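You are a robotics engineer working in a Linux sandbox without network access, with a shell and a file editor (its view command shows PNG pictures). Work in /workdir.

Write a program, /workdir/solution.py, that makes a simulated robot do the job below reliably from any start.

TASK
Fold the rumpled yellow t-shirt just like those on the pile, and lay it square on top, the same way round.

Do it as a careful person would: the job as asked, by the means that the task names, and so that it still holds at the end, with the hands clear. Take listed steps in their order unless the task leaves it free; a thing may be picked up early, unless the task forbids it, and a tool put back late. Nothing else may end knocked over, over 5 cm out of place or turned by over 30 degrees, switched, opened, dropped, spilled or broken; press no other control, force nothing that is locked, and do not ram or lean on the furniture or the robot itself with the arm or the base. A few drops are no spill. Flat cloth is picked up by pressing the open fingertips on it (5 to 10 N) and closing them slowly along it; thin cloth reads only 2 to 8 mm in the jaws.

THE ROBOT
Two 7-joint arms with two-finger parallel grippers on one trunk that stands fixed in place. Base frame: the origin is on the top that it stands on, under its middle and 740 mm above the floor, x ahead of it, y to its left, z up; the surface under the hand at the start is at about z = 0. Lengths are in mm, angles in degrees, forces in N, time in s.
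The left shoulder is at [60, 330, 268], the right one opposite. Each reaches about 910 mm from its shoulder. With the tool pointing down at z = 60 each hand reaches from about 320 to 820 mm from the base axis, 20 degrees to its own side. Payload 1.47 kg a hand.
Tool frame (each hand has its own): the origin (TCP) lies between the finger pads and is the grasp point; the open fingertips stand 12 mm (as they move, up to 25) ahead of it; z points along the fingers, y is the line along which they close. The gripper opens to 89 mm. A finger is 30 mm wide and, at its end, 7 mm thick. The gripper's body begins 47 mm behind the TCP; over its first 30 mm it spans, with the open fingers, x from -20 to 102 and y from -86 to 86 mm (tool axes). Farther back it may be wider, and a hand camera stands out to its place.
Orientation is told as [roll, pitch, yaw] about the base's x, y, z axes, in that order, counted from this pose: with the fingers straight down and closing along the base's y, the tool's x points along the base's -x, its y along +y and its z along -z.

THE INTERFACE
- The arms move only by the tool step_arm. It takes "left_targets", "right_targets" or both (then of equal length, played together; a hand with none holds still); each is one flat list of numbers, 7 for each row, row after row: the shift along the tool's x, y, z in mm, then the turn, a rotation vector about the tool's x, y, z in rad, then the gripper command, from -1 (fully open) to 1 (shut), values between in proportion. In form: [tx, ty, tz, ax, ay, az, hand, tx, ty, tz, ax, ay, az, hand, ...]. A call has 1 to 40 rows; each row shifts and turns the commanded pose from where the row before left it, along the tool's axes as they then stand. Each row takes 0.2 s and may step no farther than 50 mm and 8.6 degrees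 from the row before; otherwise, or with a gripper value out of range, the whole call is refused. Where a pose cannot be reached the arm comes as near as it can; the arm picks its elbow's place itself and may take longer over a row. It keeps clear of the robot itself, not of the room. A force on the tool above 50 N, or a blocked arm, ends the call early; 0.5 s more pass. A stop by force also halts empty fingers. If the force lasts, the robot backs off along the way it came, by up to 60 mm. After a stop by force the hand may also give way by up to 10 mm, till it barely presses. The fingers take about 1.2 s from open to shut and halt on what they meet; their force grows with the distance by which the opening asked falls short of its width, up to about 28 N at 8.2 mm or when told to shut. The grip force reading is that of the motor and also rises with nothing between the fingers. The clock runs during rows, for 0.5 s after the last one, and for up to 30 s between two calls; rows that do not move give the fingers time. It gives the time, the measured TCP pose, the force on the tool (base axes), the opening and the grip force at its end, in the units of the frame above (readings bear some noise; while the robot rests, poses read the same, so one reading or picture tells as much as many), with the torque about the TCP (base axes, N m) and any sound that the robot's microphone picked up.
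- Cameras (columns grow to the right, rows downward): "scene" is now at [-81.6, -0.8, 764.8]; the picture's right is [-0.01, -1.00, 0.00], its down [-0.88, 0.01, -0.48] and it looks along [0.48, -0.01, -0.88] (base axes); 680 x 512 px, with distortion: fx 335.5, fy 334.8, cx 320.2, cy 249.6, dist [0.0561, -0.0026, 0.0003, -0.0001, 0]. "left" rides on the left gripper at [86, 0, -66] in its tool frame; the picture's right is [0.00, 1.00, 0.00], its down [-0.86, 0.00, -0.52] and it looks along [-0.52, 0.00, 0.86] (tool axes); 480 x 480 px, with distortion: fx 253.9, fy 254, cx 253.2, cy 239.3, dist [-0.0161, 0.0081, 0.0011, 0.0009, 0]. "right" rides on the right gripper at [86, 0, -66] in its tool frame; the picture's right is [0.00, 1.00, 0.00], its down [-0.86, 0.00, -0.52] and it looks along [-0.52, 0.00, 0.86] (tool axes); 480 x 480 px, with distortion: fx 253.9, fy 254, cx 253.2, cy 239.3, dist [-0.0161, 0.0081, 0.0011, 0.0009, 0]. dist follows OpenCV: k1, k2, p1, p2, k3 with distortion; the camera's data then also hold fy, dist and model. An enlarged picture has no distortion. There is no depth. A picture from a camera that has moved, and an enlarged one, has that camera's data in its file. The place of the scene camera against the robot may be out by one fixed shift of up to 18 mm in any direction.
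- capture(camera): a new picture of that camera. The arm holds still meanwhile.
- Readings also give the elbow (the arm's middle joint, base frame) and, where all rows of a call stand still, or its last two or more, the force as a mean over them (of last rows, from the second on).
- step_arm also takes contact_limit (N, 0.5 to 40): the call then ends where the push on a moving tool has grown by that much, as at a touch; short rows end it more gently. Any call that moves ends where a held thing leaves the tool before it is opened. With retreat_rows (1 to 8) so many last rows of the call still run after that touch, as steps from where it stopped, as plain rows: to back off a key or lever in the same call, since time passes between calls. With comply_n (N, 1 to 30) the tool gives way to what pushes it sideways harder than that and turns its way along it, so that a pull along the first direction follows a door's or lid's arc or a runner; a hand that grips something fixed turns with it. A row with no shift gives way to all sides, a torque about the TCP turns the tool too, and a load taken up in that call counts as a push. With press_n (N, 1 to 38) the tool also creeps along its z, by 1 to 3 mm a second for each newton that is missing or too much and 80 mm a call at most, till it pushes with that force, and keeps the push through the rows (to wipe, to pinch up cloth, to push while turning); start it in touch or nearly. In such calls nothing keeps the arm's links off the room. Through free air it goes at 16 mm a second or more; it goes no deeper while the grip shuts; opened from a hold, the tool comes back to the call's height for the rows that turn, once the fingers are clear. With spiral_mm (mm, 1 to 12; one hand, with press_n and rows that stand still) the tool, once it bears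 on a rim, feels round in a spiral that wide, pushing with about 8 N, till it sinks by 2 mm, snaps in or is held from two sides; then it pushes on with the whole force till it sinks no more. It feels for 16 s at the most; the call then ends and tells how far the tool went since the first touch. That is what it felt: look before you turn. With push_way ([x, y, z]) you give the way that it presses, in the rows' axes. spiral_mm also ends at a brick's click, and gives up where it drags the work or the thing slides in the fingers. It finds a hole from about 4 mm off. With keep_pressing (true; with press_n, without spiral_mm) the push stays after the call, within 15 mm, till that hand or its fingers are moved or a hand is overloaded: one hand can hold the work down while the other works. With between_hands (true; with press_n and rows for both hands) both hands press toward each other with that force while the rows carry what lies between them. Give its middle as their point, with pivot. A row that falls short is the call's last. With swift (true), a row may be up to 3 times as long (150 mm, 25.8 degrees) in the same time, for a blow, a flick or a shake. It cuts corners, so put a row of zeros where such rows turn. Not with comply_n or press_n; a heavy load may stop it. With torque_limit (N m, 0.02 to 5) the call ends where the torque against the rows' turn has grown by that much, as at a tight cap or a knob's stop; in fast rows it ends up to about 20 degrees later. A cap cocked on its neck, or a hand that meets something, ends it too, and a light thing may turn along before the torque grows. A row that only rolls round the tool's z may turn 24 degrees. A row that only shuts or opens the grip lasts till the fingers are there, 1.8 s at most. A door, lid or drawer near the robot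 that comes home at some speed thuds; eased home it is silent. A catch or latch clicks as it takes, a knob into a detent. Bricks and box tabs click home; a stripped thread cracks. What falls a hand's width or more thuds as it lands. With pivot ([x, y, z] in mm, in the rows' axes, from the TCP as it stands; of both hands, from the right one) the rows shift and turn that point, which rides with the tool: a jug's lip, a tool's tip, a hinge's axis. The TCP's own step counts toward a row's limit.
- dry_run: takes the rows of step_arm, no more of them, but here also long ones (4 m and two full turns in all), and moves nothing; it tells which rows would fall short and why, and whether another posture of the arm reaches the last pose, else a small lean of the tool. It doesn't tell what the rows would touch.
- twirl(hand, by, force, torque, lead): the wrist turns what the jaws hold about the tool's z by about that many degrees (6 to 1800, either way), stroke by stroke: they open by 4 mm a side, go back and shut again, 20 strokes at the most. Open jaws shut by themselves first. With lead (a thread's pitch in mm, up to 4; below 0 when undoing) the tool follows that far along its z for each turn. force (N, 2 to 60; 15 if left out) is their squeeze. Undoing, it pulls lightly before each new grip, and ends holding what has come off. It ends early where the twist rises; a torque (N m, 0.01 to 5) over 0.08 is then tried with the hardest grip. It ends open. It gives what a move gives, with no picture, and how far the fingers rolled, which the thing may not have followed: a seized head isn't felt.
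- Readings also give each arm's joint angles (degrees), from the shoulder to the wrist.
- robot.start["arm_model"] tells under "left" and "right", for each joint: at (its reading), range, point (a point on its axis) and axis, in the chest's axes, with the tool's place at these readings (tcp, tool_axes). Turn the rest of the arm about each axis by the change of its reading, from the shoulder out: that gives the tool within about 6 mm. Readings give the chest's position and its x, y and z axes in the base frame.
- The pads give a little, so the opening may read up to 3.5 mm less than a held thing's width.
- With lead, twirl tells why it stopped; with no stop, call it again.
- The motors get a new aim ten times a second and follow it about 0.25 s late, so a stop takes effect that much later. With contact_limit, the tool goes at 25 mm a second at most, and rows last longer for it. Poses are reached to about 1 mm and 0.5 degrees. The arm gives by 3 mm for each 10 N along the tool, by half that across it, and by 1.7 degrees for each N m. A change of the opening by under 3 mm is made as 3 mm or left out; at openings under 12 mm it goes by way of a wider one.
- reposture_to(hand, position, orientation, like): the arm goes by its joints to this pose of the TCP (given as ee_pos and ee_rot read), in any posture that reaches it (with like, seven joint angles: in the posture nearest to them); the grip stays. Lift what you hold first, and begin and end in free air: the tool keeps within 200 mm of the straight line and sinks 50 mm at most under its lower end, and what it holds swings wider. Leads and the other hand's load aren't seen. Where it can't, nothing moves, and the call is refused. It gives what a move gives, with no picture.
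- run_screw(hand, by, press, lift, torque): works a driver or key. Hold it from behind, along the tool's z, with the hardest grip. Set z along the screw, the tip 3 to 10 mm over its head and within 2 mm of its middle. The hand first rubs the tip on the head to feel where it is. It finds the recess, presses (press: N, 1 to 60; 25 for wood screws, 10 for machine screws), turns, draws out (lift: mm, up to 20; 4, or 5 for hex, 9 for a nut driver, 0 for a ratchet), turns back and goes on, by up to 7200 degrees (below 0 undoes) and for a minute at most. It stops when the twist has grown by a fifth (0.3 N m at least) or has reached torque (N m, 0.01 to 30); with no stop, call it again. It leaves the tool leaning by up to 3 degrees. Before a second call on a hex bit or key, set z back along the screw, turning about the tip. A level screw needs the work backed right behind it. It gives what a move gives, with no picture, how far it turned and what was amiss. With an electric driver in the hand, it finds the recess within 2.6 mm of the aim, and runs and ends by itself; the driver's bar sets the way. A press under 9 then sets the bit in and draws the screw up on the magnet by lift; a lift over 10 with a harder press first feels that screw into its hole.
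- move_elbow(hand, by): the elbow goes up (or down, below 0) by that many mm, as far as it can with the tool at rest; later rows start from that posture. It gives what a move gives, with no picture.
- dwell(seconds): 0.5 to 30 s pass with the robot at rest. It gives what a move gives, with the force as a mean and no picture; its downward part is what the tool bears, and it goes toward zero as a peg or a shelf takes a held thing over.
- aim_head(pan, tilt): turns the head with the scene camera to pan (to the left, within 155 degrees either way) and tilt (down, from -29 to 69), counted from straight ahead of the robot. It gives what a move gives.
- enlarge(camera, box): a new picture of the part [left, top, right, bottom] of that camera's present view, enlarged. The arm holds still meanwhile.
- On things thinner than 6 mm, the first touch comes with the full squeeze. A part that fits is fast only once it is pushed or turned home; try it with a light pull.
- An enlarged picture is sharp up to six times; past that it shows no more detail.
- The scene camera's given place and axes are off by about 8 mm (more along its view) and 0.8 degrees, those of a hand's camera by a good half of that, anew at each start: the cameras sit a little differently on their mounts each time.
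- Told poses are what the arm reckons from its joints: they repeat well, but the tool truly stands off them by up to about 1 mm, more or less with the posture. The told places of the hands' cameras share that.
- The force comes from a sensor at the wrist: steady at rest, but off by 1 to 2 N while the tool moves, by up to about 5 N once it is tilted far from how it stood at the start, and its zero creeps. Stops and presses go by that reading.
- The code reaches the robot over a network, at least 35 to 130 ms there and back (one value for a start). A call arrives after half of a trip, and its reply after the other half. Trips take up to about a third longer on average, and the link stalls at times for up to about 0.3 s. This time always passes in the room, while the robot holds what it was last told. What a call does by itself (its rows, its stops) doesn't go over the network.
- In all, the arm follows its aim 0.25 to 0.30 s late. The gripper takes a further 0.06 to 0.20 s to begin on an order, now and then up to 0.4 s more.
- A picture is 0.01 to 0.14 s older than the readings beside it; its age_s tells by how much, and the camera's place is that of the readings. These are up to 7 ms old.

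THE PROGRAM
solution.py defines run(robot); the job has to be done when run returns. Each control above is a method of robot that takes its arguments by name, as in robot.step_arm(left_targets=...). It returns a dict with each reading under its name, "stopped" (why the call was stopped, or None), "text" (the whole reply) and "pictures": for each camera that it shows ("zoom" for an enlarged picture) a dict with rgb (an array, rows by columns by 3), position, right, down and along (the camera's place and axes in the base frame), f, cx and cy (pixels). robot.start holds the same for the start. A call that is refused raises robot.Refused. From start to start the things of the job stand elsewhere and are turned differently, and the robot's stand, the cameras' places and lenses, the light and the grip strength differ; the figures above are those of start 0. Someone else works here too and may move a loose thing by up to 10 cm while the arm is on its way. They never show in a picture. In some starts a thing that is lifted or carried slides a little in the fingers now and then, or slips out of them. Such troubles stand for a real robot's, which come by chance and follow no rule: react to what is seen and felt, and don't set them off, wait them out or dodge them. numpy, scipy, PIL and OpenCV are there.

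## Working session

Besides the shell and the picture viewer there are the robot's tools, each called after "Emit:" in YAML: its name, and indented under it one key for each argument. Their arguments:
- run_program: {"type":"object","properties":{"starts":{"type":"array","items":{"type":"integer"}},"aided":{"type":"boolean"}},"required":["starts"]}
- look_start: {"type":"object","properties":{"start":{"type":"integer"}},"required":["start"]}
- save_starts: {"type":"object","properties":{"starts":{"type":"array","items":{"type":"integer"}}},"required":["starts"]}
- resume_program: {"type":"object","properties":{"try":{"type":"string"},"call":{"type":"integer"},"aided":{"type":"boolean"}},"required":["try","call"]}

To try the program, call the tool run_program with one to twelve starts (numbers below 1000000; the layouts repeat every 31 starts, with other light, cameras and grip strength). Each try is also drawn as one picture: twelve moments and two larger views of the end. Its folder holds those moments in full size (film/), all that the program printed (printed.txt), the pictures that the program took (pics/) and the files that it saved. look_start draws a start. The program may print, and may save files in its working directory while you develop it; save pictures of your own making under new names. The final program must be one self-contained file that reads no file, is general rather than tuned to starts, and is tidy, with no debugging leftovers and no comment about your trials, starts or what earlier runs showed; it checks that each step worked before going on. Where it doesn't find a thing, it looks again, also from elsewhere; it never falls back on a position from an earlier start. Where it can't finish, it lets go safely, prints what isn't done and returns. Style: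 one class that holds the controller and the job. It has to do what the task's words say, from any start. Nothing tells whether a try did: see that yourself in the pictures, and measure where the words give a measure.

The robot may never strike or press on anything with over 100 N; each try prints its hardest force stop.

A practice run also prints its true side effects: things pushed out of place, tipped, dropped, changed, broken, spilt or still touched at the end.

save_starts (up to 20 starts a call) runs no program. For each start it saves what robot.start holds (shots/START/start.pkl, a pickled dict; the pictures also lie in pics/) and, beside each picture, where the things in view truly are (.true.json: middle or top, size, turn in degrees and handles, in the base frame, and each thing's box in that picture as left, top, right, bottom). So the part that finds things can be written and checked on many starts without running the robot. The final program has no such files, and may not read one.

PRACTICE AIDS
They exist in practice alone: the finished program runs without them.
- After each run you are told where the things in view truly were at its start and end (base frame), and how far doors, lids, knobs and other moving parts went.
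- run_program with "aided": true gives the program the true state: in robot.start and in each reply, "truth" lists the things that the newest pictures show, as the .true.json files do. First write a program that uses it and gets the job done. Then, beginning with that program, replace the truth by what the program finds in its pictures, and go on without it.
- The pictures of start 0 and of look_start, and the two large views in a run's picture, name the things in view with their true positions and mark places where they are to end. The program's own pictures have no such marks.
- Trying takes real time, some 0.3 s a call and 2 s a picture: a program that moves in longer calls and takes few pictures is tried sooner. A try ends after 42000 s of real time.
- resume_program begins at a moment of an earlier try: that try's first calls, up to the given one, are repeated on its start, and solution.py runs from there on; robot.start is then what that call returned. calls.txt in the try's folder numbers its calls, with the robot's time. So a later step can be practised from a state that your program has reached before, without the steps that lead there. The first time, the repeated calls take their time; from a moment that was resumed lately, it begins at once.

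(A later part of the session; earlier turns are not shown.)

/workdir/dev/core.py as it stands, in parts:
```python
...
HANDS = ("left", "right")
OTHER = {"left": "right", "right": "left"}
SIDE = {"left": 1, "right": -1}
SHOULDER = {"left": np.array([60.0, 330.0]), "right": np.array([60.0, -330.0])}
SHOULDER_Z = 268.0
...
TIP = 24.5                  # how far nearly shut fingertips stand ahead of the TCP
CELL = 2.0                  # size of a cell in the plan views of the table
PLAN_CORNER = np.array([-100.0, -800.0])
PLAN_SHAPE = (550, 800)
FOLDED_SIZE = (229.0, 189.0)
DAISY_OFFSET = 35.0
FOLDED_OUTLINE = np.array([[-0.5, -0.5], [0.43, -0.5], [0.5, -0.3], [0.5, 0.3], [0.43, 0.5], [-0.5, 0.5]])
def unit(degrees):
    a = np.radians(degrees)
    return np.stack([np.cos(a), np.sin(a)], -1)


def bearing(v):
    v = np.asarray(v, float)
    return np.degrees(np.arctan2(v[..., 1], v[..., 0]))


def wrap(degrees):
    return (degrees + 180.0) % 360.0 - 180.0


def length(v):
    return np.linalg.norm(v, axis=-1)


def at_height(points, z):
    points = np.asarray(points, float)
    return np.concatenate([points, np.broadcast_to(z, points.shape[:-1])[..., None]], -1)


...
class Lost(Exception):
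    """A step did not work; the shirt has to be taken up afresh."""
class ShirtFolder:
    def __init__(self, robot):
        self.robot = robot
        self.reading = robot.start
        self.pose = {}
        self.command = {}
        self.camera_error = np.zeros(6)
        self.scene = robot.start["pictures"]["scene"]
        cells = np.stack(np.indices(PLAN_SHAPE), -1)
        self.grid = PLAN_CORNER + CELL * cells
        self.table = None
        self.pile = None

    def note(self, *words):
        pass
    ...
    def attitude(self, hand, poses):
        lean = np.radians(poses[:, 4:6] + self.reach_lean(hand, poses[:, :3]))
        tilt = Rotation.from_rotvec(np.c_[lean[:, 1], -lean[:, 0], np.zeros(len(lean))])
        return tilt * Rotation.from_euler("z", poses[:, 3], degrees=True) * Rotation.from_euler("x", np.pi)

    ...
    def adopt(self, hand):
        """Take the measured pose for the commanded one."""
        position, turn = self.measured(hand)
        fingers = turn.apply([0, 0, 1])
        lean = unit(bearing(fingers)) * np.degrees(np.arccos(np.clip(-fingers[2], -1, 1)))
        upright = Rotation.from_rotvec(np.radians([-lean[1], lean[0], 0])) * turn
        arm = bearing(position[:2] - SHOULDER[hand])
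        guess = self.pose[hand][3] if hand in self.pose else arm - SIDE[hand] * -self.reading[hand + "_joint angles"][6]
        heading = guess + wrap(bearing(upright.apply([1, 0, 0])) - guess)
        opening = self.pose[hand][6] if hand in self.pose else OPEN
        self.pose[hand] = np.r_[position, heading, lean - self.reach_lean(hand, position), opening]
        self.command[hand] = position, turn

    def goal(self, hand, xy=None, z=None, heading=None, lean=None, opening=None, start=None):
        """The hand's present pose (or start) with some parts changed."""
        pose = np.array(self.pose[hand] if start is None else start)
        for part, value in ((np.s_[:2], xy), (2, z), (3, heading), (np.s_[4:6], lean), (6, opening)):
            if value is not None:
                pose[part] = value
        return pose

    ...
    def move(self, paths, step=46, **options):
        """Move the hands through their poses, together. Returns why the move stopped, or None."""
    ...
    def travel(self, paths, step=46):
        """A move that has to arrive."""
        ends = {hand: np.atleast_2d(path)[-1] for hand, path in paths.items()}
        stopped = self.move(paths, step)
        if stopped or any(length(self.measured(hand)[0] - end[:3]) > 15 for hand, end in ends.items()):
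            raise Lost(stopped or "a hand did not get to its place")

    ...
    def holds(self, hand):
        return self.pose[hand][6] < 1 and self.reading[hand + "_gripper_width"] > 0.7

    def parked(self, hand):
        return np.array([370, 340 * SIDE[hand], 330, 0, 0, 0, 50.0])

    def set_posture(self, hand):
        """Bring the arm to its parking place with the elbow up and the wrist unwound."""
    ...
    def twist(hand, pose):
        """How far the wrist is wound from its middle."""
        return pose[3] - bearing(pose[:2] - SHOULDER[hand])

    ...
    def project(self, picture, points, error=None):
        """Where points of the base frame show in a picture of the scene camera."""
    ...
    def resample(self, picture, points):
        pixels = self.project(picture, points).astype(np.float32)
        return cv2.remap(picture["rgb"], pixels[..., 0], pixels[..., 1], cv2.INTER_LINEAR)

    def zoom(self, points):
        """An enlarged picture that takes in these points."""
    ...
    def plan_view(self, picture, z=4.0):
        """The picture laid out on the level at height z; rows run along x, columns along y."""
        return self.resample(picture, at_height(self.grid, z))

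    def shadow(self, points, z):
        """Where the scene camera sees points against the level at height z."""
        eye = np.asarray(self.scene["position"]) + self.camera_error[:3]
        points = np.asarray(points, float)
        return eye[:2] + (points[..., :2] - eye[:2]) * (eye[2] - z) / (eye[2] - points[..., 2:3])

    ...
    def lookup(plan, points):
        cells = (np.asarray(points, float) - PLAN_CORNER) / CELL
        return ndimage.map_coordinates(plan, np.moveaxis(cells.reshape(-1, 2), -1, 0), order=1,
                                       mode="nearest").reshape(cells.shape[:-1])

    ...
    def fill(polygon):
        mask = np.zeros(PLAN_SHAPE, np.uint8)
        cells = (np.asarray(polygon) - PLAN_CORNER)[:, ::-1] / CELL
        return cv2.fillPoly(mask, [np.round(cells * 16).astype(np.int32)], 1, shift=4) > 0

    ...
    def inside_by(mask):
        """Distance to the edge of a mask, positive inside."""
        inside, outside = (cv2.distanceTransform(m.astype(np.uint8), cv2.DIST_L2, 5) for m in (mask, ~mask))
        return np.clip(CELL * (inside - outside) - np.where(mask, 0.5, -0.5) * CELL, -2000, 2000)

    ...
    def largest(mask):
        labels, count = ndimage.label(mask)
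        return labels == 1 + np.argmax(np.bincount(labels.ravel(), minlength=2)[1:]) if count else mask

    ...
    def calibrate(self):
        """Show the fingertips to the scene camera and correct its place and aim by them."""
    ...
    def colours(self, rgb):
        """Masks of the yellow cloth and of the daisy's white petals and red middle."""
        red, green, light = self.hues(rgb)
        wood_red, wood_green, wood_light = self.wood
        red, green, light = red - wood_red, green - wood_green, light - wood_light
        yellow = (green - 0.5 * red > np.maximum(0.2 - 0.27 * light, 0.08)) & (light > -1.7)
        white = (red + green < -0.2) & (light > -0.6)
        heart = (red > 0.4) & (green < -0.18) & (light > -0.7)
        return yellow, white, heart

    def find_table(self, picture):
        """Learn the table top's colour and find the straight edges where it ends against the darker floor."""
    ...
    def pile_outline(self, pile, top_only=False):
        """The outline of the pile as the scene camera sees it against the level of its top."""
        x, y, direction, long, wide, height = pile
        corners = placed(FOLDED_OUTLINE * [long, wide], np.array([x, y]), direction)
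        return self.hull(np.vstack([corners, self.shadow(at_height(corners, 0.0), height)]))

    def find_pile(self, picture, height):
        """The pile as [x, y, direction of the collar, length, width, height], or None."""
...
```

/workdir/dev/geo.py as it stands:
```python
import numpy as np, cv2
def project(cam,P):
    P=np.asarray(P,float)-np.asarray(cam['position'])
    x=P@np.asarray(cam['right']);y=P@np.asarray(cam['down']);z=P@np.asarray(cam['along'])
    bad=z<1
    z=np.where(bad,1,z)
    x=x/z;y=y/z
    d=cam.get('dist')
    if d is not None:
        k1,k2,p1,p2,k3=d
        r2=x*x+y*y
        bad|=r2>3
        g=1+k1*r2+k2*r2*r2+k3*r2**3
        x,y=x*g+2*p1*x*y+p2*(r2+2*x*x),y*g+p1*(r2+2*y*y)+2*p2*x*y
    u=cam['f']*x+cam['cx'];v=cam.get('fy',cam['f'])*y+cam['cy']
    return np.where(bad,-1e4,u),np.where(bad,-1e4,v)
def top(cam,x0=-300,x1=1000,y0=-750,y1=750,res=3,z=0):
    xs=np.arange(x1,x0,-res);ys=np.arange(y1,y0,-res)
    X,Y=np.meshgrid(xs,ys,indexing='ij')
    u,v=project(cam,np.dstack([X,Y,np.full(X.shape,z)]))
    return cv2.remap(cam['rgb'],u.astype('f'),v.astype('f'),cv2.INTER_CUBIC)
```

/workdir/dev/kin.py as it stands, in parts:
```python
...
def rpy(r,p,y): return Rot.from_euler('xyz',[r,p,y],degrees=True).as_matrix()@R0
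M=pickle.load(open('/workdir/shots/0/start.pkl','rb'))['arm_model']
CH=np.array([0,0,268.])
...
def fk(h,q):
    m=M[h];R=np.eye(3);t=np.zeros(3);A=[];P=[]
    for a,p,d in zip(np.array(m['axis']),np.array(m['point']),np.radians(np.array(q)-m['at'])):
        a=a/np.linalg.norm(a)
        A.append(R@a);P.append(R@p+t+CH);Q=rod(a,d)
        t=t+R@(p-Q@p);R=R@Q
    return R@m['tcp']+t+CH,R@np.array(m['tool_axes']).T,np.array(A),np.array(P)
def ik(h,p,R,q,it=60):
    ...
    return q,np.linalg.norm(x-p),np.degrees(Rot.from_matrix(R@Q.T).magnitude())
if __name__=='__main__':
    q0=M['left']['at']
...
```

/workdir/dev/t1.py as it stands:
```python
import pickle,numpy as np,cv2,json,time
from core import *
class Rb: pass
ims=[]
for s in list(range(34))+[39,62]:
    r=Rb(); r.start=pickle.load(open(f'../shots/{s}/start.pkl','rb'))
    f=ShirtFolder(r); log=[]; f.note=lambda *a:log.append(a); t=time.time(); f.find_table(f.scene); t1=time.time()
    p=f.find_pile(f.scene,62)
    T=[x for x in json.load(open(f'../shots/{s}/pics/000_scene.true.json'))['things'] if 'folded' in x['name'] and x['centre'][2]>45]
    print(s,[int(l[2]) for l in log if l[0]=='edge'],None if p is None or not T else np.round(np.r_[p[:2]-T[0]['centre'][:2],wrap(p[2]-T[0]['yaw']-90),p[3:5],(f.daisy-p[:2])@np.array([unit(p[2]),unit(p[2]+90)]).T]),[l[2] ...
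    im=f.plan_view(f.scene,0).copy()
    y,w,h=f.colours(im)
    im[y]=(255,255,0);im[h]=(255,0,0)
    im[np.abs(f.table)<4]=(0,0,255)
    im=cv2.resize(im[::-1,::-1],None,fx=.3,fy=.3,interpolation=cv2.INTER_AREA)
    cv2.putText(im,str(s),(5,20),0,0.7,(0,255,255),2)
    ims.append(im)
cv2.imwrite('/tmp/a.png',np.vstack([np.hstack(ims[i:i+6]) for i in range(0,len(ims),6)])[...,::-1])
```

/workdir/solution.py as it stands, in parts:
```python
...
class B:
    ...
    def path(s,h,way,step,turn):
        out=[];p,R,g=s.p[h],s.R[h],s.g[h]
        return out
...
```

View /tmp/a.png

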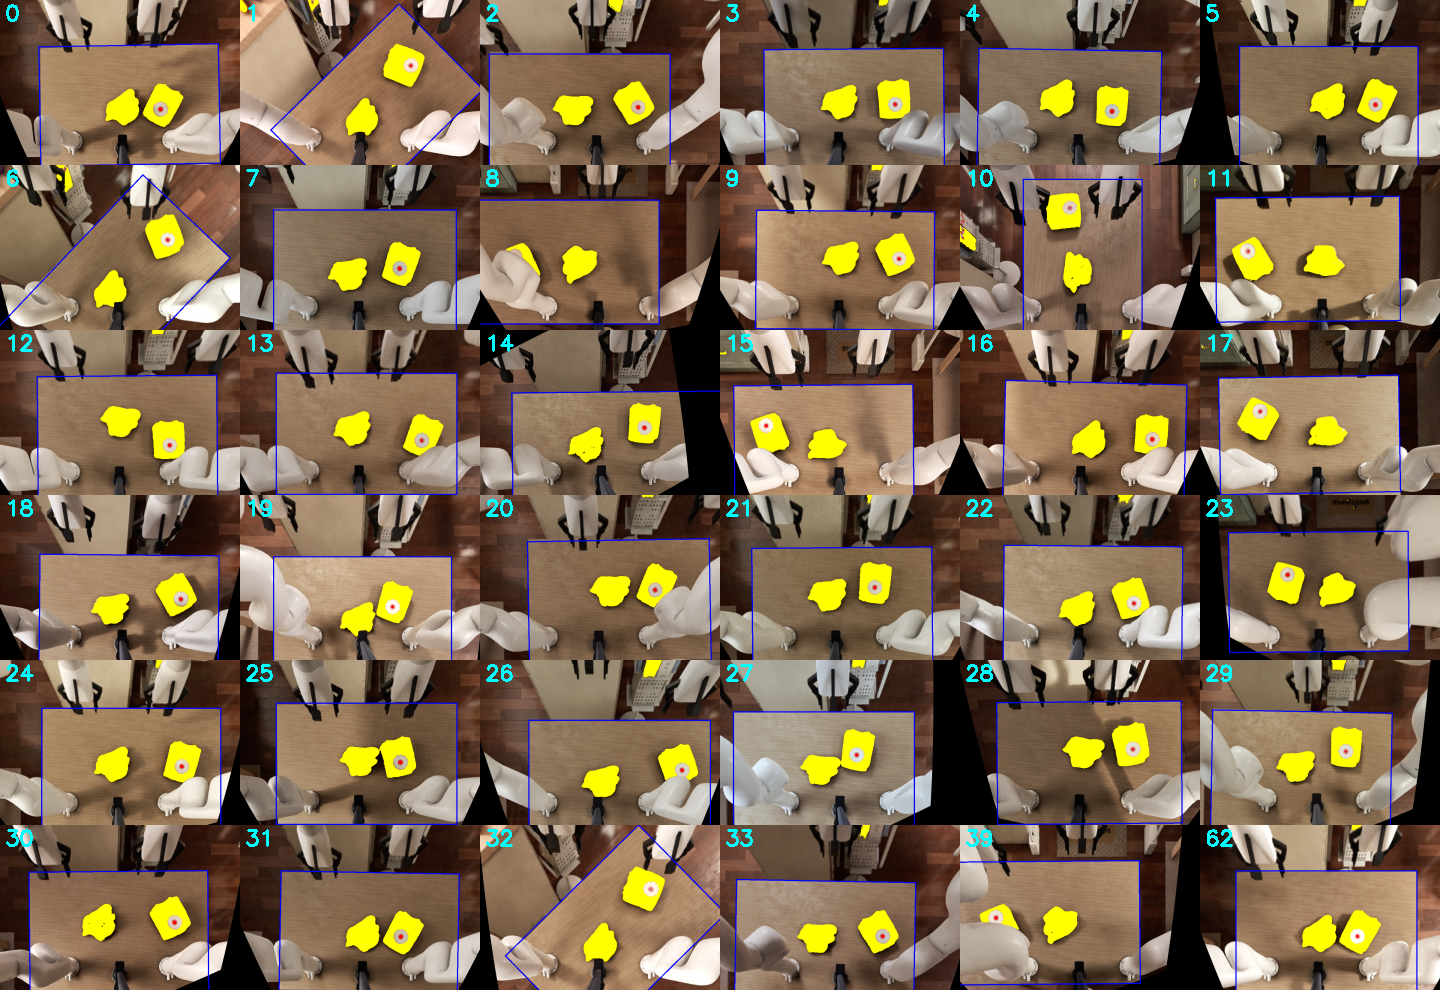

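```bash
cd /workdir/dev; python3 - <<'E'
s=open('core.py').read()
s=s.replace("heart = (red > 0.4) & (green < -0.18) & (light > -0.7)","heart = (red - green > 0.35) & (red > 0.12) & (light > -0.7)")
s=s.replace("white = (red + green < -0.2) & (light > -0.6)","white = (red + green < -0.3 * (wood_red + wood_green)) & (light > -0.6)")
s=s.replace("self.shadow(at_height(corners, 0.0), height)","self.shadow(at_height(corners, 20.0), height)")
s=s.replace("DAISY_OFFSET = 35.0","DAISY_OFFSET = 40.0")
s=s.replace("arm - SIDE[hand] * -self.reading","arm + SIDE[hand] * self.reading")
s=s.replace("        self.pile = None\n","        self.pile = None\n        self.outward = {}\n")
s+='''
    def arm_balls(self, hand, pose):
        """Balls [x, y, z, radius] that roughly fill the arm and hand at a pose, the elbow being up."""
        frame = self.attitude(hand, pose[None])[0].as_matrix()
        jaw = pose[6] / 2
        parts = np.array([[0, jaw, 5, 18], [0, -jaw, 5, 18], [0, jaw / 2 + 28, -45, 28], [0, -jaw / 2 - 28, -45, 28],
                          [0, 0, -80, 42], [0, 0, -130, 44], [0, 0, -185, 46], [0, 0, -247, 52],
                          [88, 0, -70, 24], [60, 0, -110, 16], [-50, 0, -120, 26]], float)
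        parts[:, :3] = pose[:3] + parts[:, :3] @ frame.T
        shoulder = np.r_[SHOULDER[hand], SHOULDER_Z]
        along = np.r_[unit(bearing(parts[7, :2] - SHOULDER[hand])), 0]
        wrist = parts[7, :3] - 76 * np.cross(np.cross(frame[:, 2], along), frame[:, 2])
        span = np.clip(length(wrist - shoulder), 60, 648)
        rise = np.arctan2(wrist[2] - SHOULDER_Z, (wrist - shoulder) @ along)
        rise += np.arccos((298 ** 2 + span ** 2 - 351 ** 2) / (2 * 298 * span))
        elbow = shoulder + 298 * (np.cos(rise) * along + [0, 0, np.sin(rise)])
        links = [np.c_[np.linspace(a, b, 5), np.full(5, radius)] for a, b, radius in
                 ((wrist, elbow, 56), (elbow, shoulder, 66), (shoulder, shoulder * [1, 1, 0], 72))]
        return np.vstack([parts, *links])

    def clearance(self, poses):
        """The least gap between the two arms, and between a hand and the camera's post."""
        left, right = (self.arm_balls(hand, poses.get(hand, self.pose[hand])) for hand in HANDS)
        gap = (length(left[:, None, :3] - right[:, :3]) - left[:, None, 3] - right[:, 3]).min()
        hands = np.vstack([left[:12], right[:12]])
        return min(gap, (length(hands[:, :2] - [20, 0]) - hands[:, 3]).min() - 55)

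    def hidden(self, z=4.0):
        """The part of the level at height z that the arms hide from the scene camera."""
        mask = np.zeros(PLAN_SHAPE, np.uint8)
        eye = self.scene["position"][2]
        for hand in HANDS:
            balls = self.arm_balls(hand, self.pose[hand])
            for ball in balls[balls[:, 2] < eye - 150]:
                centre = self.shadow(ball[:3], z)
                slant = length(ball[:3] - self.scene["position"]) / (eye - ball[2])
                radius = (ball[3] + 6) * (eye - z) / (eye - ball[2]) / CELL
                axes = int(radius * slant), int(radius)
                angle = 90 - bearing(centre - self.scene["position"][:2])
                cv2.ellipse(mask, tuple(int(c) for c in (centre - PLAN_CORNER)[::-1] / CELL), axes, angle, 0, 360, 1, -1)
        return mask > 0

    def pile_shadow(self, z, margin):
        outline = self.shadow(at_height(self.pile_outline(self.pile), self.pile[5]), z)
        return self.inside_by(self.fill(outline)) > -margin

    def see_shirt(self, picture):
        """Masks of the shirt on the table and of what shows of its daisy."""
        yellow, white, heart = self.colours(self.plan_view(picture))
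        allowed = (self.table > -40) & ~self.pile_shadow(4.0, 10)
        yellow = cv2.morphologyEx((yellow & allowed).astype(np.uint8), cv2.MORPH_OPEN, np.ones((3, 3), np.uint8)) > 0
        hugged = self.inside_by(self.inside_by(yellow) > -60) > 52
        daisy = (white | heart) & hugged & allowed & ~self.hidden()
        daisy = cv2.morphologyEx(daisy.astype(np.uint8), cv2.MORPH_OPEN, np.ones((3, 3), np.uint8)) > 0
        cloth = cv2.morphologyEx((yellow | daisy).astype(np.uint8), cv2.MORPH_CLOSE, np.ones((5, 5), np.uint8)) > 0
        cloth = ndimage.binary_fill_holes(self.largest(cloth))
        return cloth, daisy & cloth

    def outline(self, mask):
        contours, _ = cv2.findContours(mask.astype(np.uint8), cv2.RETR_EXTERNAL, cv2.CHAIN_APPROX_NONE)
        return PLAN_CORNER + CELL * max(contours, key=len)[:, 0, ::-1]

    def tips(self, mask, radius=44):
        """Corners that stick out of a mask, as (point, outward direction, angle), sharpest first."""
        reach = int(radius / CELL)
        offsets = np.indices((2 * reach + 1,) * 2) - reach
        disc = (np.hypot(*offsets) <= reach).astype(np.float32)
        layers = [cv2.filter2D(mask.astype(np.float32), -1, disc * k / disc.sum()) for k in (1, *offsets)]
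        rim = self.outline(mask)
        share, *pull = (self.lookup(layer, rim) for layer in layers)
        found = []
        for i in np.argsort(share):
            if share[i] < 0.42 and all(length(rim[i] - tip[0]) > 50 for tip in found):
                found.append((rim[i], bearing([-pull[0][i], -pull[1][i]]), 360 * share[i]))
        return found

    def see_hanging(self, a, b):
        """The upright plane through a and b: how far the shirt hangs in it, and whether its daisy shows."""
        along, heights = np.meshgrid(np.arange(-120, length(b[:2] - a[:2]) + 120, 3.0), np.arange(a[2], -150, -3.0))
        points = at_height(a[:2] + along[..., None] * unit(bearing(b - a)), heights)
        picture = self.zoom(points[::10, ::10])
        yellow, white, heart = self.colours(self.resample(picture, points))
        yellow &= ~self.lookup(self.pile_shadow(0.0, 12), self.shadow(points, 0.0))
        cloth = self.largest(cv2.morphologyEx(yellow.astype(np.uint8), cv2.MORPH_OPEN, np.ones((3, 3), np.uint8)) > 0)
        if cloth.sum() * 9 < 8000:
            raise Lost("the shirt does not hang from the hands")
        daisy = ndimage.binary_fill_holes(cloth) & (white | heart)
        return a[2] - heights[cloth].min(), daisy.sum() * 9

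    # -------------------------------------------------------------- handling

    def headings(self, hand, point, direction):
        """The headings at which the jaws close across direction, least wound first."""
        arm = bearing(point - SHOULDER[hand])
        return [arm + twist for twist in sorted((wrap(direction - arm), wrap(direction + 180 - arm)), key=abs)
                if abs(twist) < 155]

    def pinch(self, poses, hover=110):
        """Set the open fingertips on the cloth, press, and close them along it."""
        above = {hand: self.goal(hand, z=hover, start=pose) for hand, pose in poses.items()}
        self.travel({hand: [self.goal(hand, z=max(hover, self.pose[hand][2])), above[hand]] for hand in poses}, 100)
        self.move({hand: self.goal(hand, z=pose[2], start=pose) for hand, pose in poses.items()}, 30)
        self.close(list(poses))

    def close(self, hands):
        for attempt in range(3):
            rows = {hand: [self.goal(hand, z=self.pose[hand][2] + 0.2 * (k % 2),
                                     opening=self.pose[hand][6] * np.clip(1.2 - k / 5, 0, 1)) for k in range(1, 10)]
                    for hand in hands}
            if not self.move(rows, press_n=7):
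                break
            for hand in hands:
                self.pose[hand][6] = self.reading[hand + "_gripper_width"]
        for hand in hands:
            self.pose[hand][6] = 0
'''
open('core.py','w').write(s)
E
python3 t1.py | awk '{printf "%s | ", $0} NR%2==0{print ""}' | sed 's/np.float64//g'
cat > log.py <<'E'


import time
class Logged(ShirtFolder):
    calls=0
    def truth(s):
        T=s.reading.get('truth') or []
        T=[x for x in T if x['name']=='daisy t-shirt']
        return T[0] if T else None
    def note(s,*w):
        if w[0]=='move':
            L=s.reading
            print(f"t={L['clock']} {w[2] or ''} rows={len(next(iter(w[1].values())))} {'STOP '+L['stopped'][:90] if L['stopped'] else ''}")
            for h,p in w[1].items():
                print('    ',h[0],np.round(p[-1]).astype(int).tolist(),'at',L[h+'_ee_pos'],'miss',round(s.miss[h],1),'F',L[h+'_wrist_force'],'w',L[h+'_gripper_width'],L[h+'_finger_force'],'q',np.round(L[h+'_joint angles']).astype(int).tolist())
        elif w[0]=='zoom':
            t=s.truth()
            print('zoom',(t['own_corners'],t['neck'],t['lies_open']) if t else '')
        else: print(*w)
    def dump(s,name,**k):
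        import pickle
        pickle.dump(dict(k,err=s.camera_error,wood=s.wood,pile=s.pile,pose=dict(s.pose),truth=s.truth(),reading={a:b for a,b in s.reading.items() if a!='pictures'},scene=s.scene,table=s.table.astype('f2')),open(name+'.pkl','wb'))
E
cat > e4.py <<'E'


class Exp(Logged):
    def look(s,name):
        pic=s.zoom(at_height([[x,s.y0+y] for x in(100,700) for y in(-380,380)],0))
        s.dump(name,pic=pic)
        return s.see_shirt(pic)
    def grasp_pose(s,h,tip,d,final,others={},inset=20,op=50):
        p=tip-inset*unit(d); best=None
        for hd in s.headings(h,p,d):
            pose=np.r_[p,TIP+6,hd,0,0,op]
            end=hd+wrap(final-d)
            cost=max(abs(s.twist(h,pose)),abs(end))+5*max(0,30-s.clearance({h:pose,**others}))
            if best is None or cost<best[0]: best=cost,pose
        s.outward[h]=d-best[1][3]
        print('grasp',h,tip,round(d),np.round(best[1]),round(best[0]))
        return best[1]
    def facing(s,h,xy,d):
        hd=s.pose[h][3]+wrap(d-s.outward[h]-s.pose[h][3]); a=bearing(np.array(xy)-SHOULDER[h])
        return np.clip(hd,a-150,a+150)
    def pair(s,x,z,w,splay=0):
        return {h:s.goal(h,(xy:=np.array([x,s.y0+SIDE[h]*w/2])),z,s.facing(h,xy,SIDE[h]*(90+splay)),lean=(0,0)) for h in HANDS}
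    def width(s): return length(s.pose['left'][:2]-s.pose['right'][:2])
    def which(s,p):
        t=s.truth(); P=np.array(t['own_corners']+[t['neck']],float)[:,:len(p)]
        d=length(P-p); return int(np.argmin(d)),round(d.min())
    def job(s):
        for h in HANDS: s.set_posture(h)
        r=s.robot.aim_head(pan=0,tilt=52); s.reading=r
        s.scene=s.robot.capture(camera='scene')['pictures']['scene']
        s.calibrate()
        s.move({h:s.parked(h) for h in HANDS},100)
        s.scene=s.robot.capture(camera='scene')['pictures']['scene']
        s.find_table(s.scene); s.pile=s.find_pile(s.scene,62)
        pic=s.zoom(at_height(s.pile[:2]+[[-190,-190],[190,190],[-190,190],[190,-190]],62)); s.dump('pile',pic=pic)
        s.pile=s.find_pile(pic,62)
        print([x for x in s.reading['truth'] if 'folded' in x['name']][:1])
        s.y0=max(0,s.pile[1]+420) if s.pile[1]<0 else min(0,s.pile[1]-420)
        var=int(s.truth()['centre'][0]+s.truth()['centre'][1])%4
        cloth,_=s.look('heap'); tips=s.tips(cloth); print('tips',[(t[0],round(t[1]),round(t[2])) for t in tips],'var',var)
        neck=np.array(s.truth()['neck'][:2])
        tip=min(tips,key=lambda t:length(t[0]-neck)) if var else min(tips,key=lambda t:length(t[0]-s.truth()['own_corners'][3][:2]))
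        h='left' if tip[0][1]>s.y0*0.5 else 'right'; o=OTHER[h]
        s.pinch({h:s.grasp_pose(h,tip[0],tip[1],90*SIDE[h])})
        xy=np.array([400,s.y0-SIDE[h]*110])
        s.travel({h:[s.goal(h,z=250),s.goal(h,xy,570,s.facing(h,xy,90*SIDE[h]))]})
        s.move({h:[s.pose[h]]*2})
        p=s.pose[h][:3]; drop,_=s.see_hanging(p+[0,40,0],p-[0,40,0]); print('drop',drop,s.which(p))
        s.travel({h:[s.goal(h,xy+[0,SIDE[h]*15],min(570,drop+30)),s.goal(h,xy+[0,SIDE[h]*330],drop-220)]},30)
        cloth,_=s.look('drag')
        P=s.grid[cloth]; far=P[np.argmin(P[:,1]*SIDE[h])]
        tip=min(s.tips(cloth),key=lambda t:t[0][1]*SIDE[h]); print('far',far,tip,s.which(tip[0]))
        s.pinch({o:s.grasp_pose(o,tip[0],tip[1],90*SIDE[o])})
        for k in range(3):
            w=min(s.width(),400) if k==0 else s.width()-25
            s.travel({h:[s.goal(h,z=max(s.pose[h][2],140)),s.pair(400,490,w)[h]] for h in HANDS})
            if not all(s.holds(h) for h in HANDS): print('not held'); return
            s.move(s.pair(400,490,min(w+220,560)),5,contact_limit=3)
            ids={h:s.which(s.pose[h][:3]) for h in HANDS}; w=s.width(); print('width',w,ids)
            drop,daisy=s.see_hanging(s.pose['left'][:3],s.pose['right'][:3]); print('drop',drop,'daisy',daisy)
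            paired={ids['left'][0],ids['right'][0]} in({0,1},{2,3})
            sg=1 if paired and daisy<1500 else -1
            end=600 if sg>0 else 160
            start=np.clip(end-sg*(drop+70),150,620); w-=4
            s.travel(s.pair(start,min(490,drop+25),w))
            s.travel(s.pair(end,TIP+12,w,-35*sg),28)
            if paired or k==2:
                s.move({h:s.goal(h,opening=50) for h in HANDS})
                s.move({h:[s.goal(h,z=120),s.parked(h)] for h in HANDS},100)
            cloth,_=s.look(f'lay{k}'); tips=s.tips(cloth); print('tips',[(t[0],round(t[1]),round(t[2]),s.which(t[0])) for t in tips])
            if k==2: return
            if paired:
                C=np.array(s.truth()['own_corners'],float)[[2,3] if ids['left'][0]<2 else [0,1],:2]; C=C[np.argsort(-C[:,1])]
                c=s.grid[cloth].mean(0); poses={}
                for h,p in zip(HANDS,C):
                    tip=min(tips,key=lambda t:length(t[0]-p))
                    if length(tip[0]-p)>45: tip=p,bearing(p-c)
                    poses[h]=s.grasp_pose(h,tip[0],tip[1],90*SIDE[h],poses)
                s.pinch(poses); continue
            tip=max(tips,key=lambda t:t[0][0]); i=s.which(tip[0])[0]
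            keep=min(HANDS,key=lambda h:(ids[h][0]!=i^1,ids[h][0]==4,ids[h][1])); o=OTHER[keep]
            s.move({o:s.goal(o,opening=50)})
            s.pinch({o:s.grasp_pose(o,tip[0],tip[1],90*SIDE[o])})
def run(robot):
    try: Exp(robot).job()
    except Lost as e: print('LOST',e)
E
cat core.py log.py e4.py > ../solution.py
```

```text
0 [231, 119, 233, 261] [ -6.  -1.   1. 217. 182. -36.  -0.] [(0.89)] 0.4 0.2 | 1 [336, 126, 250, 489] [  8.  -7.  -0. 213. 185. -43.   2.] [(0.95)] 0.3 0.2 | 
2 [156, 184, 19, 215] [-14.  24.  -0. 219. 180. -39.   1.] [(0.91)] 0.2 0.1 | 3 [289, 246, 46, 209] [  9.  10.   1. 219. 178. -40.   3.] [(0.88)] 0.2 0.1 | 
4 [167, 7, 227, 287] [ -6.  13.  -1. 221. 181. -39.   0.] [(0.91)] 0.2 0.1 | 5 [265, 257, 21, 251] [-16.   2.   1. 217. 181. -35.   0.] [(0.9)] 0.2 0.1 | 
6 [171, 18, 109, 345] [-30.  13.   0. 217. 181. -36.   2.] [(0.9)] 0.2 0.1 | 7 [237, 208, 22, 256] [-16.  12.   1. 223. 185. -37.   0.] [(0.88)] 0.2 0.1 | 
8 [626, 4, 490, 303] None [] 0.2 0.1 | 9 [230, 78, 236, 222] [-16.  13.   0. 215. 175. -39.   2.] [(0.91)] 0.2 0.1 | 
10 [83, 217, 36, 387] None [(0.87)] 0.3 0.1 | 11 [479, 280, 298, 201] [ 12. -12.   2. 212. 184. -43.   3.] [(0.9)] 0.2 0.2 | 
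12 [219, 131, 48, 266] [-16.   6.   1. 220. 180. -39.   3.] [(0.88)] 0.2 0.2 | 13 [283, 242, 181, 238] [-10.  12.   2. 219. 180. -38.   3.] [(0.78)] 0.3 0.2 | 
14 [221, 248, 43, 51] [-20.   1.   2. 217. 177. -37.   3.] [(0.89)] 0.2 0.2 | 15 [554, 225, 34, 235] [-19.   3.   2. 206. 175. -42.   2.] [(0.83)] 0.2 0.2 | 
16 [206, 33, 216, 258] [-20.  -5.  -0. 216. 179. -39.   2.] [(0.8)] 0.2 0.2 | 17 [584, 274, 61, 245] [-17.  14.   1. 208. 179. -44.   1.] [(0.95)] 0.2 0.2 | 
18 [214, 5, 188, 297] [-11. -14.  -1. 216. 178. -41.   2.] [(0.91)] 0.2 0.1 | 19 [274, 95, 26, 206] [-20.  -6.  -0. 213. 180. -38.  -0.] [(0.88)] 0.2 0.1 | 
20 [214, 244, 48, 135] [-12.  20.   3. 219. 185. -36.   2.] [(0.72)] 0.2 0.1 | 21 [183, 104, 20, 223] [-15.  34.   2. 221. 182. -37.   1.] [(0.88)] 0.2 0.1 | 
22 [239, 30, 195, 301] [  2.   9.   1. 214. 176. -40.   3.] [(0.89)] 0.2 0.1 | 23 [447, 221, 368, 109] [  3.   0.   1. 210. 180. -42.   2.] [(0.94)] 0.3 0.2 | 
24 [209, 272, 20, 216] [-28.  26.   1. 215. 177. -36.   1.] [(0.86)] 0.3 0.2 | 25 [188, 95, 420, 242] [ -7.   7.  -0. 217. 178. -40.   2.] [(0.9)] 0.2 0.2 | 
26 [263, 160, 3, 203] [-13.  15.  -1. 206. 181. -46.   1.] [(0.81)] 0.2 0.2 | 27 [282, 114, 20, 211] [-13.   9.  -0. 221. 182. -39.  -0.] [(0.85)] 0.2 0.1 | 
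28 [257, 264, 95, 228] [  0. -12.  -0. 232. 189. -38.   3.] [(0.88)] 0.2 0.1 | 29 [163, 7, 221, 178] [-12.  22.  -0. 217. 179. -37.   0.] [(0.87)] 0.2 0.1 | 
30 [211, 261, 18, 239] [-17.   9.   1. 218. 180. -39.   2.] [(0.91)] 0.2 0.2 | 31 [258, 35, 210, 298] [-21.  -4.  -0. 216. 181. -36.  -0.] [(0.91)] 0.2 0.2 | 
32 [346, 65, 228, 210] [ 16.  -6.  -0. 220. 191. -45.   1.] [(0.96)] 0.2 0.1 | 33 [223, 20, 235, 289] [-38.  -5.  -1. 220. 178. -39.   2.] [(0.89)] 0.2 0.1 | 
39 [453, 20, 490, 295] [ 52.  38.   2.  92. 176.  17.   1.] [(0.7)] 0.2 0.2 | 62 [275, 247, 22, 228] [-18.  16.  -0. 220. 184. -38.  -1.] [(0.92)] 0.2 0.1 | 
```

```bash
cd /workdir/dev; cat > mock.py <<'E'
"""crude offline stand-in for the robot: for catching logic / reach bugs only"""
import numpy as np,cv2,pickle,json,sys,os
from scipy.spatial.transform import Rotation as Rot
from scipy.spatial import Delaunay
import kin
from geo import project
HALF=np.array([[0,0],[0,150],[270,146],[255,205],[355,232],[402,150],[430,62],[412,0]],float)
if os.path.exists('/workdir/dev/half.npy'): HALF=np.load('/workdir/dev/half.npy')
POLY=np.vstack([HALF[1:],HALF[-2:0:-1]*[1,-1]])
def mesh(h=26):
    B=[]
    for a,b in zip(POLY,np.roll(POLY,-1,0)):
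        n=max(1,int(round(np.linalg.norm(b-a)/h))); B+=[a+(b-a)*k/n for k in range(n)]
    c=POLY.astype('f')
    I=[(x,y+(h/2 if i%2 else 0)) for i,x in enumerate(np.arange(0,460,h*.87)) for y in np.arange(-260,261,h)]
    V=np.array(B+[p for p in I if cv2.pointPolygonTest(c,p,True)>h*.55])
    T=Delaunay(V).simplices
    T=np.array([t for t in T if cv2.pointPolygonTest(c,tuple(V[t].mean(0)),True)>1])
    E={}
    for t in T:
        for k in range(3): E.setdefault(tuple(sorted((t[k],t[k-1]))),[]).append(t[k-2])
    return V,T,np.array(list(E)),np.array([v for v in E.values() if len(v)==2])
def layouts():
    return pickle.load(open('/workdir/dev/layouts.pkl','rb'))
class Refused(Exception): pass
class Mock:
    Refused=Refused
    def __init__(s,start,out=None,flat=None):
        s.out=out; s.n=0; s.clock=0; s.rng=np.random.default_rng(start); s.issues=[]
        st=pickle.load(open(f'/workdir/shots/{start%31}/start.pkl','rb')); L=layouts()[start%31]
        s.tablepoly,s.pile,heap=L['table'],L['pile'].copy(),L['heap']
        s.cam={k:v for k,v in st['pictures']['scene'].items() if k!='rgb'}
        s.err=np.r_[s.rng.normal(0,7,3),s.rng.normal(0,.008,3)]
        s.q={h:np.array(st[h+'_joint angles']) for h in('left','right')}
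        s.cmd={h:kin.fk(h,s.q[h])[:2] for h in s.q}; s.cur=dict(s.cmd); s.w={h:88.8 for h in s.q}; s.held={h:None for h in s.q}; s.F={h:np.zeros(3) for h in s.q}
        s.V,s.T,s.E,s.B=mesh(); V=s.V
        s.rest=np.linalg.norm(V[s.E[:,0]]-V[s.E[:,1]],axis=1); s.brest=np.linalg.norm(V[s.B[:,0]]-V[s.B[:,1]],axis=1)
        s.A=np.zeros((len(V),len(s.E)),'f'); s.A[s.E[:,0],np.arange(len(s.E))]=1; s.A[s.E[:,1],np.arange(len(s.E))]=-1
        from scipy.sparse import csr_matrix
        s.A=csr_matrix(s.A)
        s.key=[np.argmin(np.linalg.norm(V-p,axis=1)) for p in(HALF[1],HALF[1]*[1,-1],HALF[4],HALF[4]*[1,-1],HALF[-1])]
        s.land=np.zeros(len(V))
        from scipy.sparse.csgraph import shortest_path
        s.G=np.linalg.norm(V[:,None]-V,axis=-1)
        if flat is None:
            U=V-[215,0]; tri=lambda x,a:np.abs((x-a)%(4*a)-2*a)-a
            X=np.c_[tri(U[:,0]+.3*U[:,1],85),tri(U[:,1]-.2*U[:,0]+20,80)]; X[:,0]+=np.maximum(0,40-s.G[s.key[4]]*.6)*np.sign(X[s.key[4],0])
            a=np.arctan2(*(heap[1]-heap[0])[::-1])-np.arctan2(*X[s.key[4]][::-1])
            X=X@np.array([[np.cos(a),np.sin(a)],[-np.sin(a),np.cos(a)]])+heap[0]; s.awake=0
        else:
            a=np.radians(flat[2]); X=((V-[215,0])*[1,-1])@np.array([[np.cos(a),np.sin(a)],[-np.sin(a),np.cos(a)]])+flat[:2]; s.awake=0
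        s.X=np.c_[X,np.full(len(V),2.)]; s.vel=s.X*0
        s.start=s.reading(); s.start['pictures']={'scene':s.render(s.cam)}; s.start['arm_model']=st['arm_model']
    def floor(s,X):
        a=np.radians(s.pile[2]); d=(X[:,:2]-s.pile[:2])@np.array([[np.cos(a),-np.sin(a)],[np.sin(a),np.cos(a)]])
        return np.where((abs(d[:,0])<112)&(abs(d[:,1])<92)&(X[:,2]>40),64,2.)
    def sim(s,old,dur):
        s.clock+=dur
        if any(v is not None for v in s.held.values()): s.awake=1.
        if s.awake<=0: return
        s.awake-=dur; n=int(round(dur/.01)); dt=.01
        for k in range(n):
            t=(k+1)/n; s.vel[:,2]-=9810*dt*.6; s.vel*=.96; P=s.X+s.vel*dt; pins=[]
            fl=s.floor(s.X)
            for h,v in s.held.items():
                if v is not None:
                    p=old[h][0]*(1-t)+s.cur[h][0]*t; R=old[h][1]*(1-t)+s.cur[h][1]*t
                    pins.append((v[0],p+v[1]@R.T))
            touch=P[:,2]<=fl; P[touch,:2]=s.X[touch,:2]; base=P.copy()
            for it in range(14):
                d=P[s.E[:,0]]-P[s.E[:,1]]; l=np.sqrt((d*d).sum(1))+1e-6
                c=(l-s.rest)/l; c=np.where(c<0,c*.3,c)
                P-=.33*(s.A@(d*c[:,None]))
                for i,x in pins:
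                    if it%4==1:
                        d=P-x[0]; l=np.linalg.norm(d,axis=1)+1e-6; P=x[0]+d*np.minimum(1,(s.G[i[0]]*1.01+8)/l)[:,None]
                    P[i]=x
                P[:,2]=np.maximum(P[:,2],fl)
            on=P[:,2]<=fl+.01
            for i,x in pins: on[i]=False
            m=P[on,:2]-s.X[on,:2]; l=np.linalg.norm(m,axis=1,keepdims=True)+1e-9; P[on,:2]=s.X[on,:2]+m*np.maximum(0,1-.5/l)
            s.land[P[:,2]>fl+15]=s.clock+t*dur
            s.vel=(P-s.X)/dt; s.vel[on]*=.3; s.X=P
    def truth(s):
        K=np.round(s.X[s.key]).tolist()
        return [{'name':'daisy t-shirt','centre':np.round(s.X.mean(0)).tolist(),'own_corners':K[:4],'neck':K[4],'lies_open':0},{'name':'folded daisy t-shirt','centre':[*s.pile[:2],52],'yaw':s.pile[2]-90}]
    def reading(s,stopped=None):
        r={'stopped':stopped,'text':'','pictures':{},'clock':round(s.clock,1),'truth':s.truth()}
        for h in s.q:
            p,R=s.cur[h]
            r.update({h+'_ee_pos':np.round(p,1).tolist(),h+'_ee_rot':Rot.from_matrix(R@kin.R0).as_euler('xyz',degrees=True).tolist(),h+'_wrist_force':s.F[h].tolist(),h+'_gripper_width':round(s.w[h],1),h+'_finger_force':0,h+'_joint angles':s.q[h].tolist(),h+'_elbow':kin.fk(h,s.q[h])[3][3].tolist()})
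        return r
    def issue(s,*a): s.issues.append(a); print('MOCK!',round(s.clock,1),*a)
    def step_arm(s,left_targets=None,right_targets=None,swift=False,contact_limit=None,press_n=None,**kw):
        A={h:np.array(v,float).reshape(-1,7) for h,v in(('left',left_targets),('right',right_targets)) if v is not None}
        k=3 if swift else 1
        assert len({len(a) for a in A.values()})==1
        for h,a in A.items():
            if not 1<=len(a)<=40 or np.linalg.norm(a[:,:3],axis=1).max()>50*k or np.degrees(np.linalg.norm(a[:,3:6],axis=1).max())>8.6*k or abs(a[:,6]).max()>1 or not np.isfinite(a).all(): raise Refused('rows '+str(a))
        stop=None; short=set()
        for i in range(len(a)):
            old=dict(s.cur)
            for h,a in A.items():
                p,R=s.cmd[h]; p,R=p+R@a[i,:3],R@Rot.from_rotvec(a[i,3:6]).as_matrix()
                s.F[h]=np.zeros(3)
                if press_n: p=np.r_[p[:2],s.floor(np.array([[*p[:2],100.]]))[0]+24]; s.F[h]=np.array([0,0,press_n*1.])
                s.cmd[h]=p,R
                q=s.q[h].copy(); q[2]*=.85; q,e,an=kin.ik(h,p,R,q,25); s.q[h]=q
                if e>3 or an>2:
                    if h not in short: s.issue('short',h,np.round(p),round(e),round(an),np.round(q))
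                    short.add(h); s.cur[h]=kin.fk(h,q)[:2]
                else: s.cur[h]=p,R
                p,R=s.cur[h]; w=(1-a[i,6])*44.4; d=(s.X-p)@R
                if p[2]<20: s.issue('low',h,p)
                if contact_limit and p[2]-24<s.floor(np.array([[*p[:2],100.]]))[0]+1: stop='touch'
                if w<5 and s.w[h]>=5 and s.held[h] is None:
                    j=np.flatnonzero((abs(d[:,0])<20)&(abs(d[:,1])<24)&(d[:,2]<36)&(d[:,2]>-30))
                    if len(j): j=j[np.argsort(np.linalg.norm(d[j,:2],axis=1))]; s.held[h]=j,d[j]*[1,.6,1]
                if w>=8: s.held[h]=None
                s.w[h]=max(w,4 if s.held[h] is not None else 0)
            if all(v is not None for v in s.held.values()):
                over=np.linalg.norm(s.cur['left'][0]-s.cur['right'][0])-s.G[np.ix_(s.held['left'][0],s.held['right'][0])].min()-15
                if over>0 and contact_limit: stop='taut'
                if over>25: s.issue('overstretched',round(over))
            s.sim(old,.2)
            if s.check: s.check(s)
            if stop: break
        for h in short: s.cmd[h]=s.cur[h]
        s.sim(s.cur,.5); s.clock+=.1
        return s.reading(stop)
    check=None
    def dwell(s,seconds): s.sim(s.cur,seconds); return s.reading()
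    def reposture_to(s,hand,position,orientation,like):
        s.cmd[hand]=s.cur[hand]=np.array(position,float),kin.rpy(*orientation); s.q[hand]=kin.ik(hand,*s.cur[hand],like)[0]; s.clock+=3; return s.reading()
    def aim_head(s,pan,tilt):
        R=Rot.from_euler('ZY',[pan,tilt],degrees=True).as_matrix()
        s.cam.update(along=R[:,0],right=-R[:,1],down=-R[:,2],position=np.array([-70,0,775.])); return s.reading()
    def render(s,cam):
        c=dict(cam); R=Rot.from_rotvec(s.err[3:]); c['position']=cam['position']+s.err[:3]
        for k in('right','down','along'): c[k]=R.apply(cam[k])
        im=np.zeros((512,680,3),'uint8'); im[:]=(80,42,30); items=[]
        def px(P): return np.round(np.clip(np.stack(project(c,P),-1),-5000,5000)*16).astype('int32')
        def poly(P,col,hull=False):
            p=px(P); cv2.fillPoly(im,[cv2.convexHull(p) if hull else p],col,cv2.LINE_AA,4)
        T=np.vstack([np.linspace(a,b,12) for a,b in zip(s.tablepoly,np.roll(s.tablepoly,-1,0))]); poly(np.c_[T,np.zeros(len(T))],(160,128,98))
        a=np.radians(s.pile[2]); M=np.array([[np.cos(a),np.sin(a)],[-np.sin(a),np.cos(a)]])
        O=np.array([[-.5,-.5],[.43,-.5],[.5,-.3],[.5,.3],[.43,.5],[-.5,.5]])*[222,183]@M+s.pile[:2]
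        poly(np.vstack([np.c_[O,[z]*6] for z in(20,62)]),(190,145,48),True)
        ring=np.c_[np.cos(t:=np.linspace(0,6.28,20)),np.sin(t)]
        for r,col in((52,(205,200,190)),(17,(175,60,70))): poly(np.c_[(ring*r+[-40,0])@M+s.pile[:2],[62]*20],col)
        X=s.X; N=np.cross(X[s.T[:,1]]-X[s.T[:,0]],X[s.T[:,2]]-X[s.T[:,0]]); C=X[s.T].mean(1); front=((c['position']-C)*N).sum(1)>0
        U=s.V[s.T].mean(1); r=np.linalg.norm(U-[280,0],axis=1); P=px(X)
        for i in range(len(s.T)):
            col=(190,145,48)
            if front[i] and r[i]<52: col=(205,200,190) if r[i]>17 else (175,60,70)
            items.append((np.linalg.norm(C[i]-c['position']) if C[i,2]>75 else 5000-s.land[s.T[i]].mean(),P[s.T[i]],col))
        for h in s.q:
            p,R=s.cur[h]; Pj=kin.fk(h,s.q[h])[3]; w=s.w[h]/2
            box=lambda lo,hi:p+np.array([[x,y,z] for x in(lo[0],hi[0]) for y in(lo[1],hi[1]) for z in(lo[2],hi[2])])@R.T
            for lo,hi,col in(((-15,w,-47),(15,w+7,24.5),(20,20,20)),((-15,-w-7,-47),(15,-w,24.5),(20,20,20)),((-28,-40,-230),(28,40,-47),(200,200,200)),((72,-15,-85),(100,15,-55),(20,20,20))):
                b=box(lo,hi); items.append((np.linalg.norm(b.mean(0)-c['position']),cv2.convexHull(px(b)),col))
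            for a,b in((p-247*R[:,2],Pj[4]),(Pj[4],Pj[3]),(Pj[3],Pj[0]),(Pj[0],Pj[0]*[1,1,0])):
                for x in np.linspace(a,b,9):
                    if (x-c['position'])@c['along']>120: items.append((np.linalg.norm(x-c['position']),px(x+52*(ring[:,:1]*c['right']+ring[:,1:]*c['down'])),(200,200,200)))
        for d,p,col in sorted(items,key=lambda t:-t[0]): cv2.fillPoly(im,[p],col,cv2.LINE_8,4)
        s.n+=1
        if s.out: cv2.imwrite(f'{s.out}/{s.n:03d}.png',im[...,::-1])
        return dict(cam,rgb=im)
    def capture(s,camera):
        r=s.reading(); r['pictures']={camera:s.render(s.cam)}; return r
    def enlarge(s,camera,box):
        assert box[0]>=0 and box[1]>=0 and box[2]<=680 and box[3]<=512 and box[2]>box[0] and box[3]>box[1],box
        k=min(680/(box[2]-box[0]),512/(box[3]-box[1])); c={a:b for a,b in s.cam.items() if a not in('dist','fy')}
        c.update(f=c['f']*k,cx=340+(c['cx']-(box[0]+box[2])/2)*k,cy=256+(c['cy']-(box[1]+box[3])/2)*k)
        r=s.reading(); r['pictures']={'zoom':s.render(c)}; return r
if __name__=='__main__':
    import shutil,runpy,time
    for st in map(int,sys.argv[1:]):
        out=f'/tmp/mock/start{st}'; shutil.rmtree(out,ignore_errors=True); os.makedirs(out); os.chdir(out)
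        m=Mock(st,out); t=time.time(); runpy.run_path('/workdir/solution.py')['run'](m)
        print('== start',st,'clock',round(m.clock),'issues',len(m.issues),'real',round(time.time()-t))
E
cat > mklay.py <<'E'
import pickle,json,numpy as np
from core import *
class Rb: pass
out=[]
for s in range(31):
    r=Rb(); r.start=pickle.load(open(f'../shots/{s}/start.pkl','rb'))
    f=ShirtFolder(r); log=[]; f.note=lambda *a:log.append(a); f.find_table(f.scene)
    E=[l[1:] for l in log if l[0]=='edge']; off=[e[2] if e[1]>60 else None for e in E]
    for k in range(4):
        if off[k] is None:
            o=[off[(k+1)%4],off[(k+3)%4]]
            full=(800 if sum(o)>1000 else 1200) if None not in o else (800 if abs(wrap(E[k][0]-180))<30 else 1200)
            off[k]=full-off[(k+2)%4]
    poly=np.array([[250,0]+off[k]*unit(E[k][0])+off[(k+1)%4]*unit(E[(k+1)%4][0]) for k in range(4)])
    t=sum([json.load(open(f'../shots/{s}/pics/000_{c}.true.json'))['things'] for c in ('scene','left','right')],[])
    sh=[x for x in t if x['name']=='daisy t-shirt'][0]; p=[x for x in t if 'folded' in x['name'] and x['centre'][2]>45]
    pile=np.r_[p[0]['centre'][:2],p[0]['yaw']+90] if p else f.find_pile(f.scene,62)[:3]
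    out.append(dict(table=poly,pile=pile,heap=np.array([sh['centre'][:2],sh['neck'][:2]])))
    print(s,np.round(poly.min(0)),np.round(poly.max(0)),np.round(pile),end='\n' if s%2 else ' | ')
pickle.dump(out,open('layouts.pkl','wb'))
E
python3 mklay.py; echo; python3 mock.py 3 2>&1 | cut -c1-190 | grep -v '^     [lr] ' | tail -70
```

```text
0 [-109. -670.] [707. 540.] [ 280. -265.  -29.] | 1 [-437. -820.] [971. 593.] [ 518. -266.   68.]
2 [-162. -470.] [638. 736.] [ 302. -238.   31.] | 3 [-133. -698.] [678. 506.] [ 302. -350.    3.]
4 [-144. -546.] [677. 686.] [ 274. -212.   -4.] | 5 [-111. -656.] [690. 536.] [ 318. -359.  -25.]
6 [-491. -737.] [933. 672.] [ 515. -295.   21.] | 7 [-102. -644.] [698. 574.] [ 328. -267.  -19.]
8 [ -61. -394.] [764. 806.] [305. 484. 201.] | 9 [-102. -632.] [697. 563.] [ 390. -361.   25.]
10 [-298. -416.] [902. 377.] [646. 104.  96.] | 11 [ -49. -538.] [790. 696.] [331. 433. 207.]
12 [-112. -653.] [698. 551.] [ 261. -313.    2.] | 13 [ -97. -646.] [710. 556.] [ 280. -408.  -22.]
14 [-221. -621.] [590. 586.] [ 367. -277.   -6.] | 15 [-174. -494.] [637. 707.] [303. 436. 197.]
16 [-168. -714.] [664. 516.] [ 301. -444.   -4.] | 17 [ -99. -538.] [699. 675.] [391. 372. 151.]
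18 [-206. -662.] [604. 539.] [ 320. -341.   30.] | 19 [-213. -610.] [588. 574.] [ 280. -205.  -18.]
20 [-113. -743.] [708. 483.] [ 373. -374.  -26.] | 21 [-158. -620.] [653. 587.] [ 396. -252.   -7.]
22 [-146. -686.] [664. 512.] [ 283. -331.   18.] | 23 [ -51. -595.] [758. 609.] [379. 208. 163.]
24 [-123. -674.] [678. 520.] [ 321. -415.  -16.] | 25 [ -97. -646.] [710. 556.] [ 331. -249.   13.]
26 [-204. -736.] [596. 473.] [ 293. -505.   19.] | 27 [-147. -496.] [654. 710.] [ 380. -116.  -10.]
28 [ -98. -682.] [725. 555.] [ 403. -310.   12.] | 29 [-155. -482.] [666. 728.] [ 399. -183.   -4.]
30 [-116. -593.] [695. 605.] [ 367. -325.   27.] | 
Traceback (most recent call last):
  File "/workdir/dev/mock.py", line 180, in <module>
    m=Mock(st,out); t=time.time(); runpy.run_path('/workdir/solution.py')['run'](m)
  File "/workdir/dev/mock.py", line 36, in __init__
    s.V,s.T,s.E,s.B=mesh(); V=s.V
                    ~~~~^^
  File "/workdir/dev/mock.py", line 16, in mesh
    V=np.array(B+[p for p in I if cv2.pointPolygonTest(c,p,True)>h*.55])
                                  ~~~~~~~~~~~~~~~~~~~~^^^^^^^^^^
cv2.error: OpenCV(4.12.0) :-1: error: (-5:Bad argument) in function 'pointPolygonTest'
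> Overload resolution failed:
>  - Can't parse 'pt'. Sequence item with index 1 has a wrong type
>  - Can't parse 'pt'. Sequence item with index 1 has a wrong type
```

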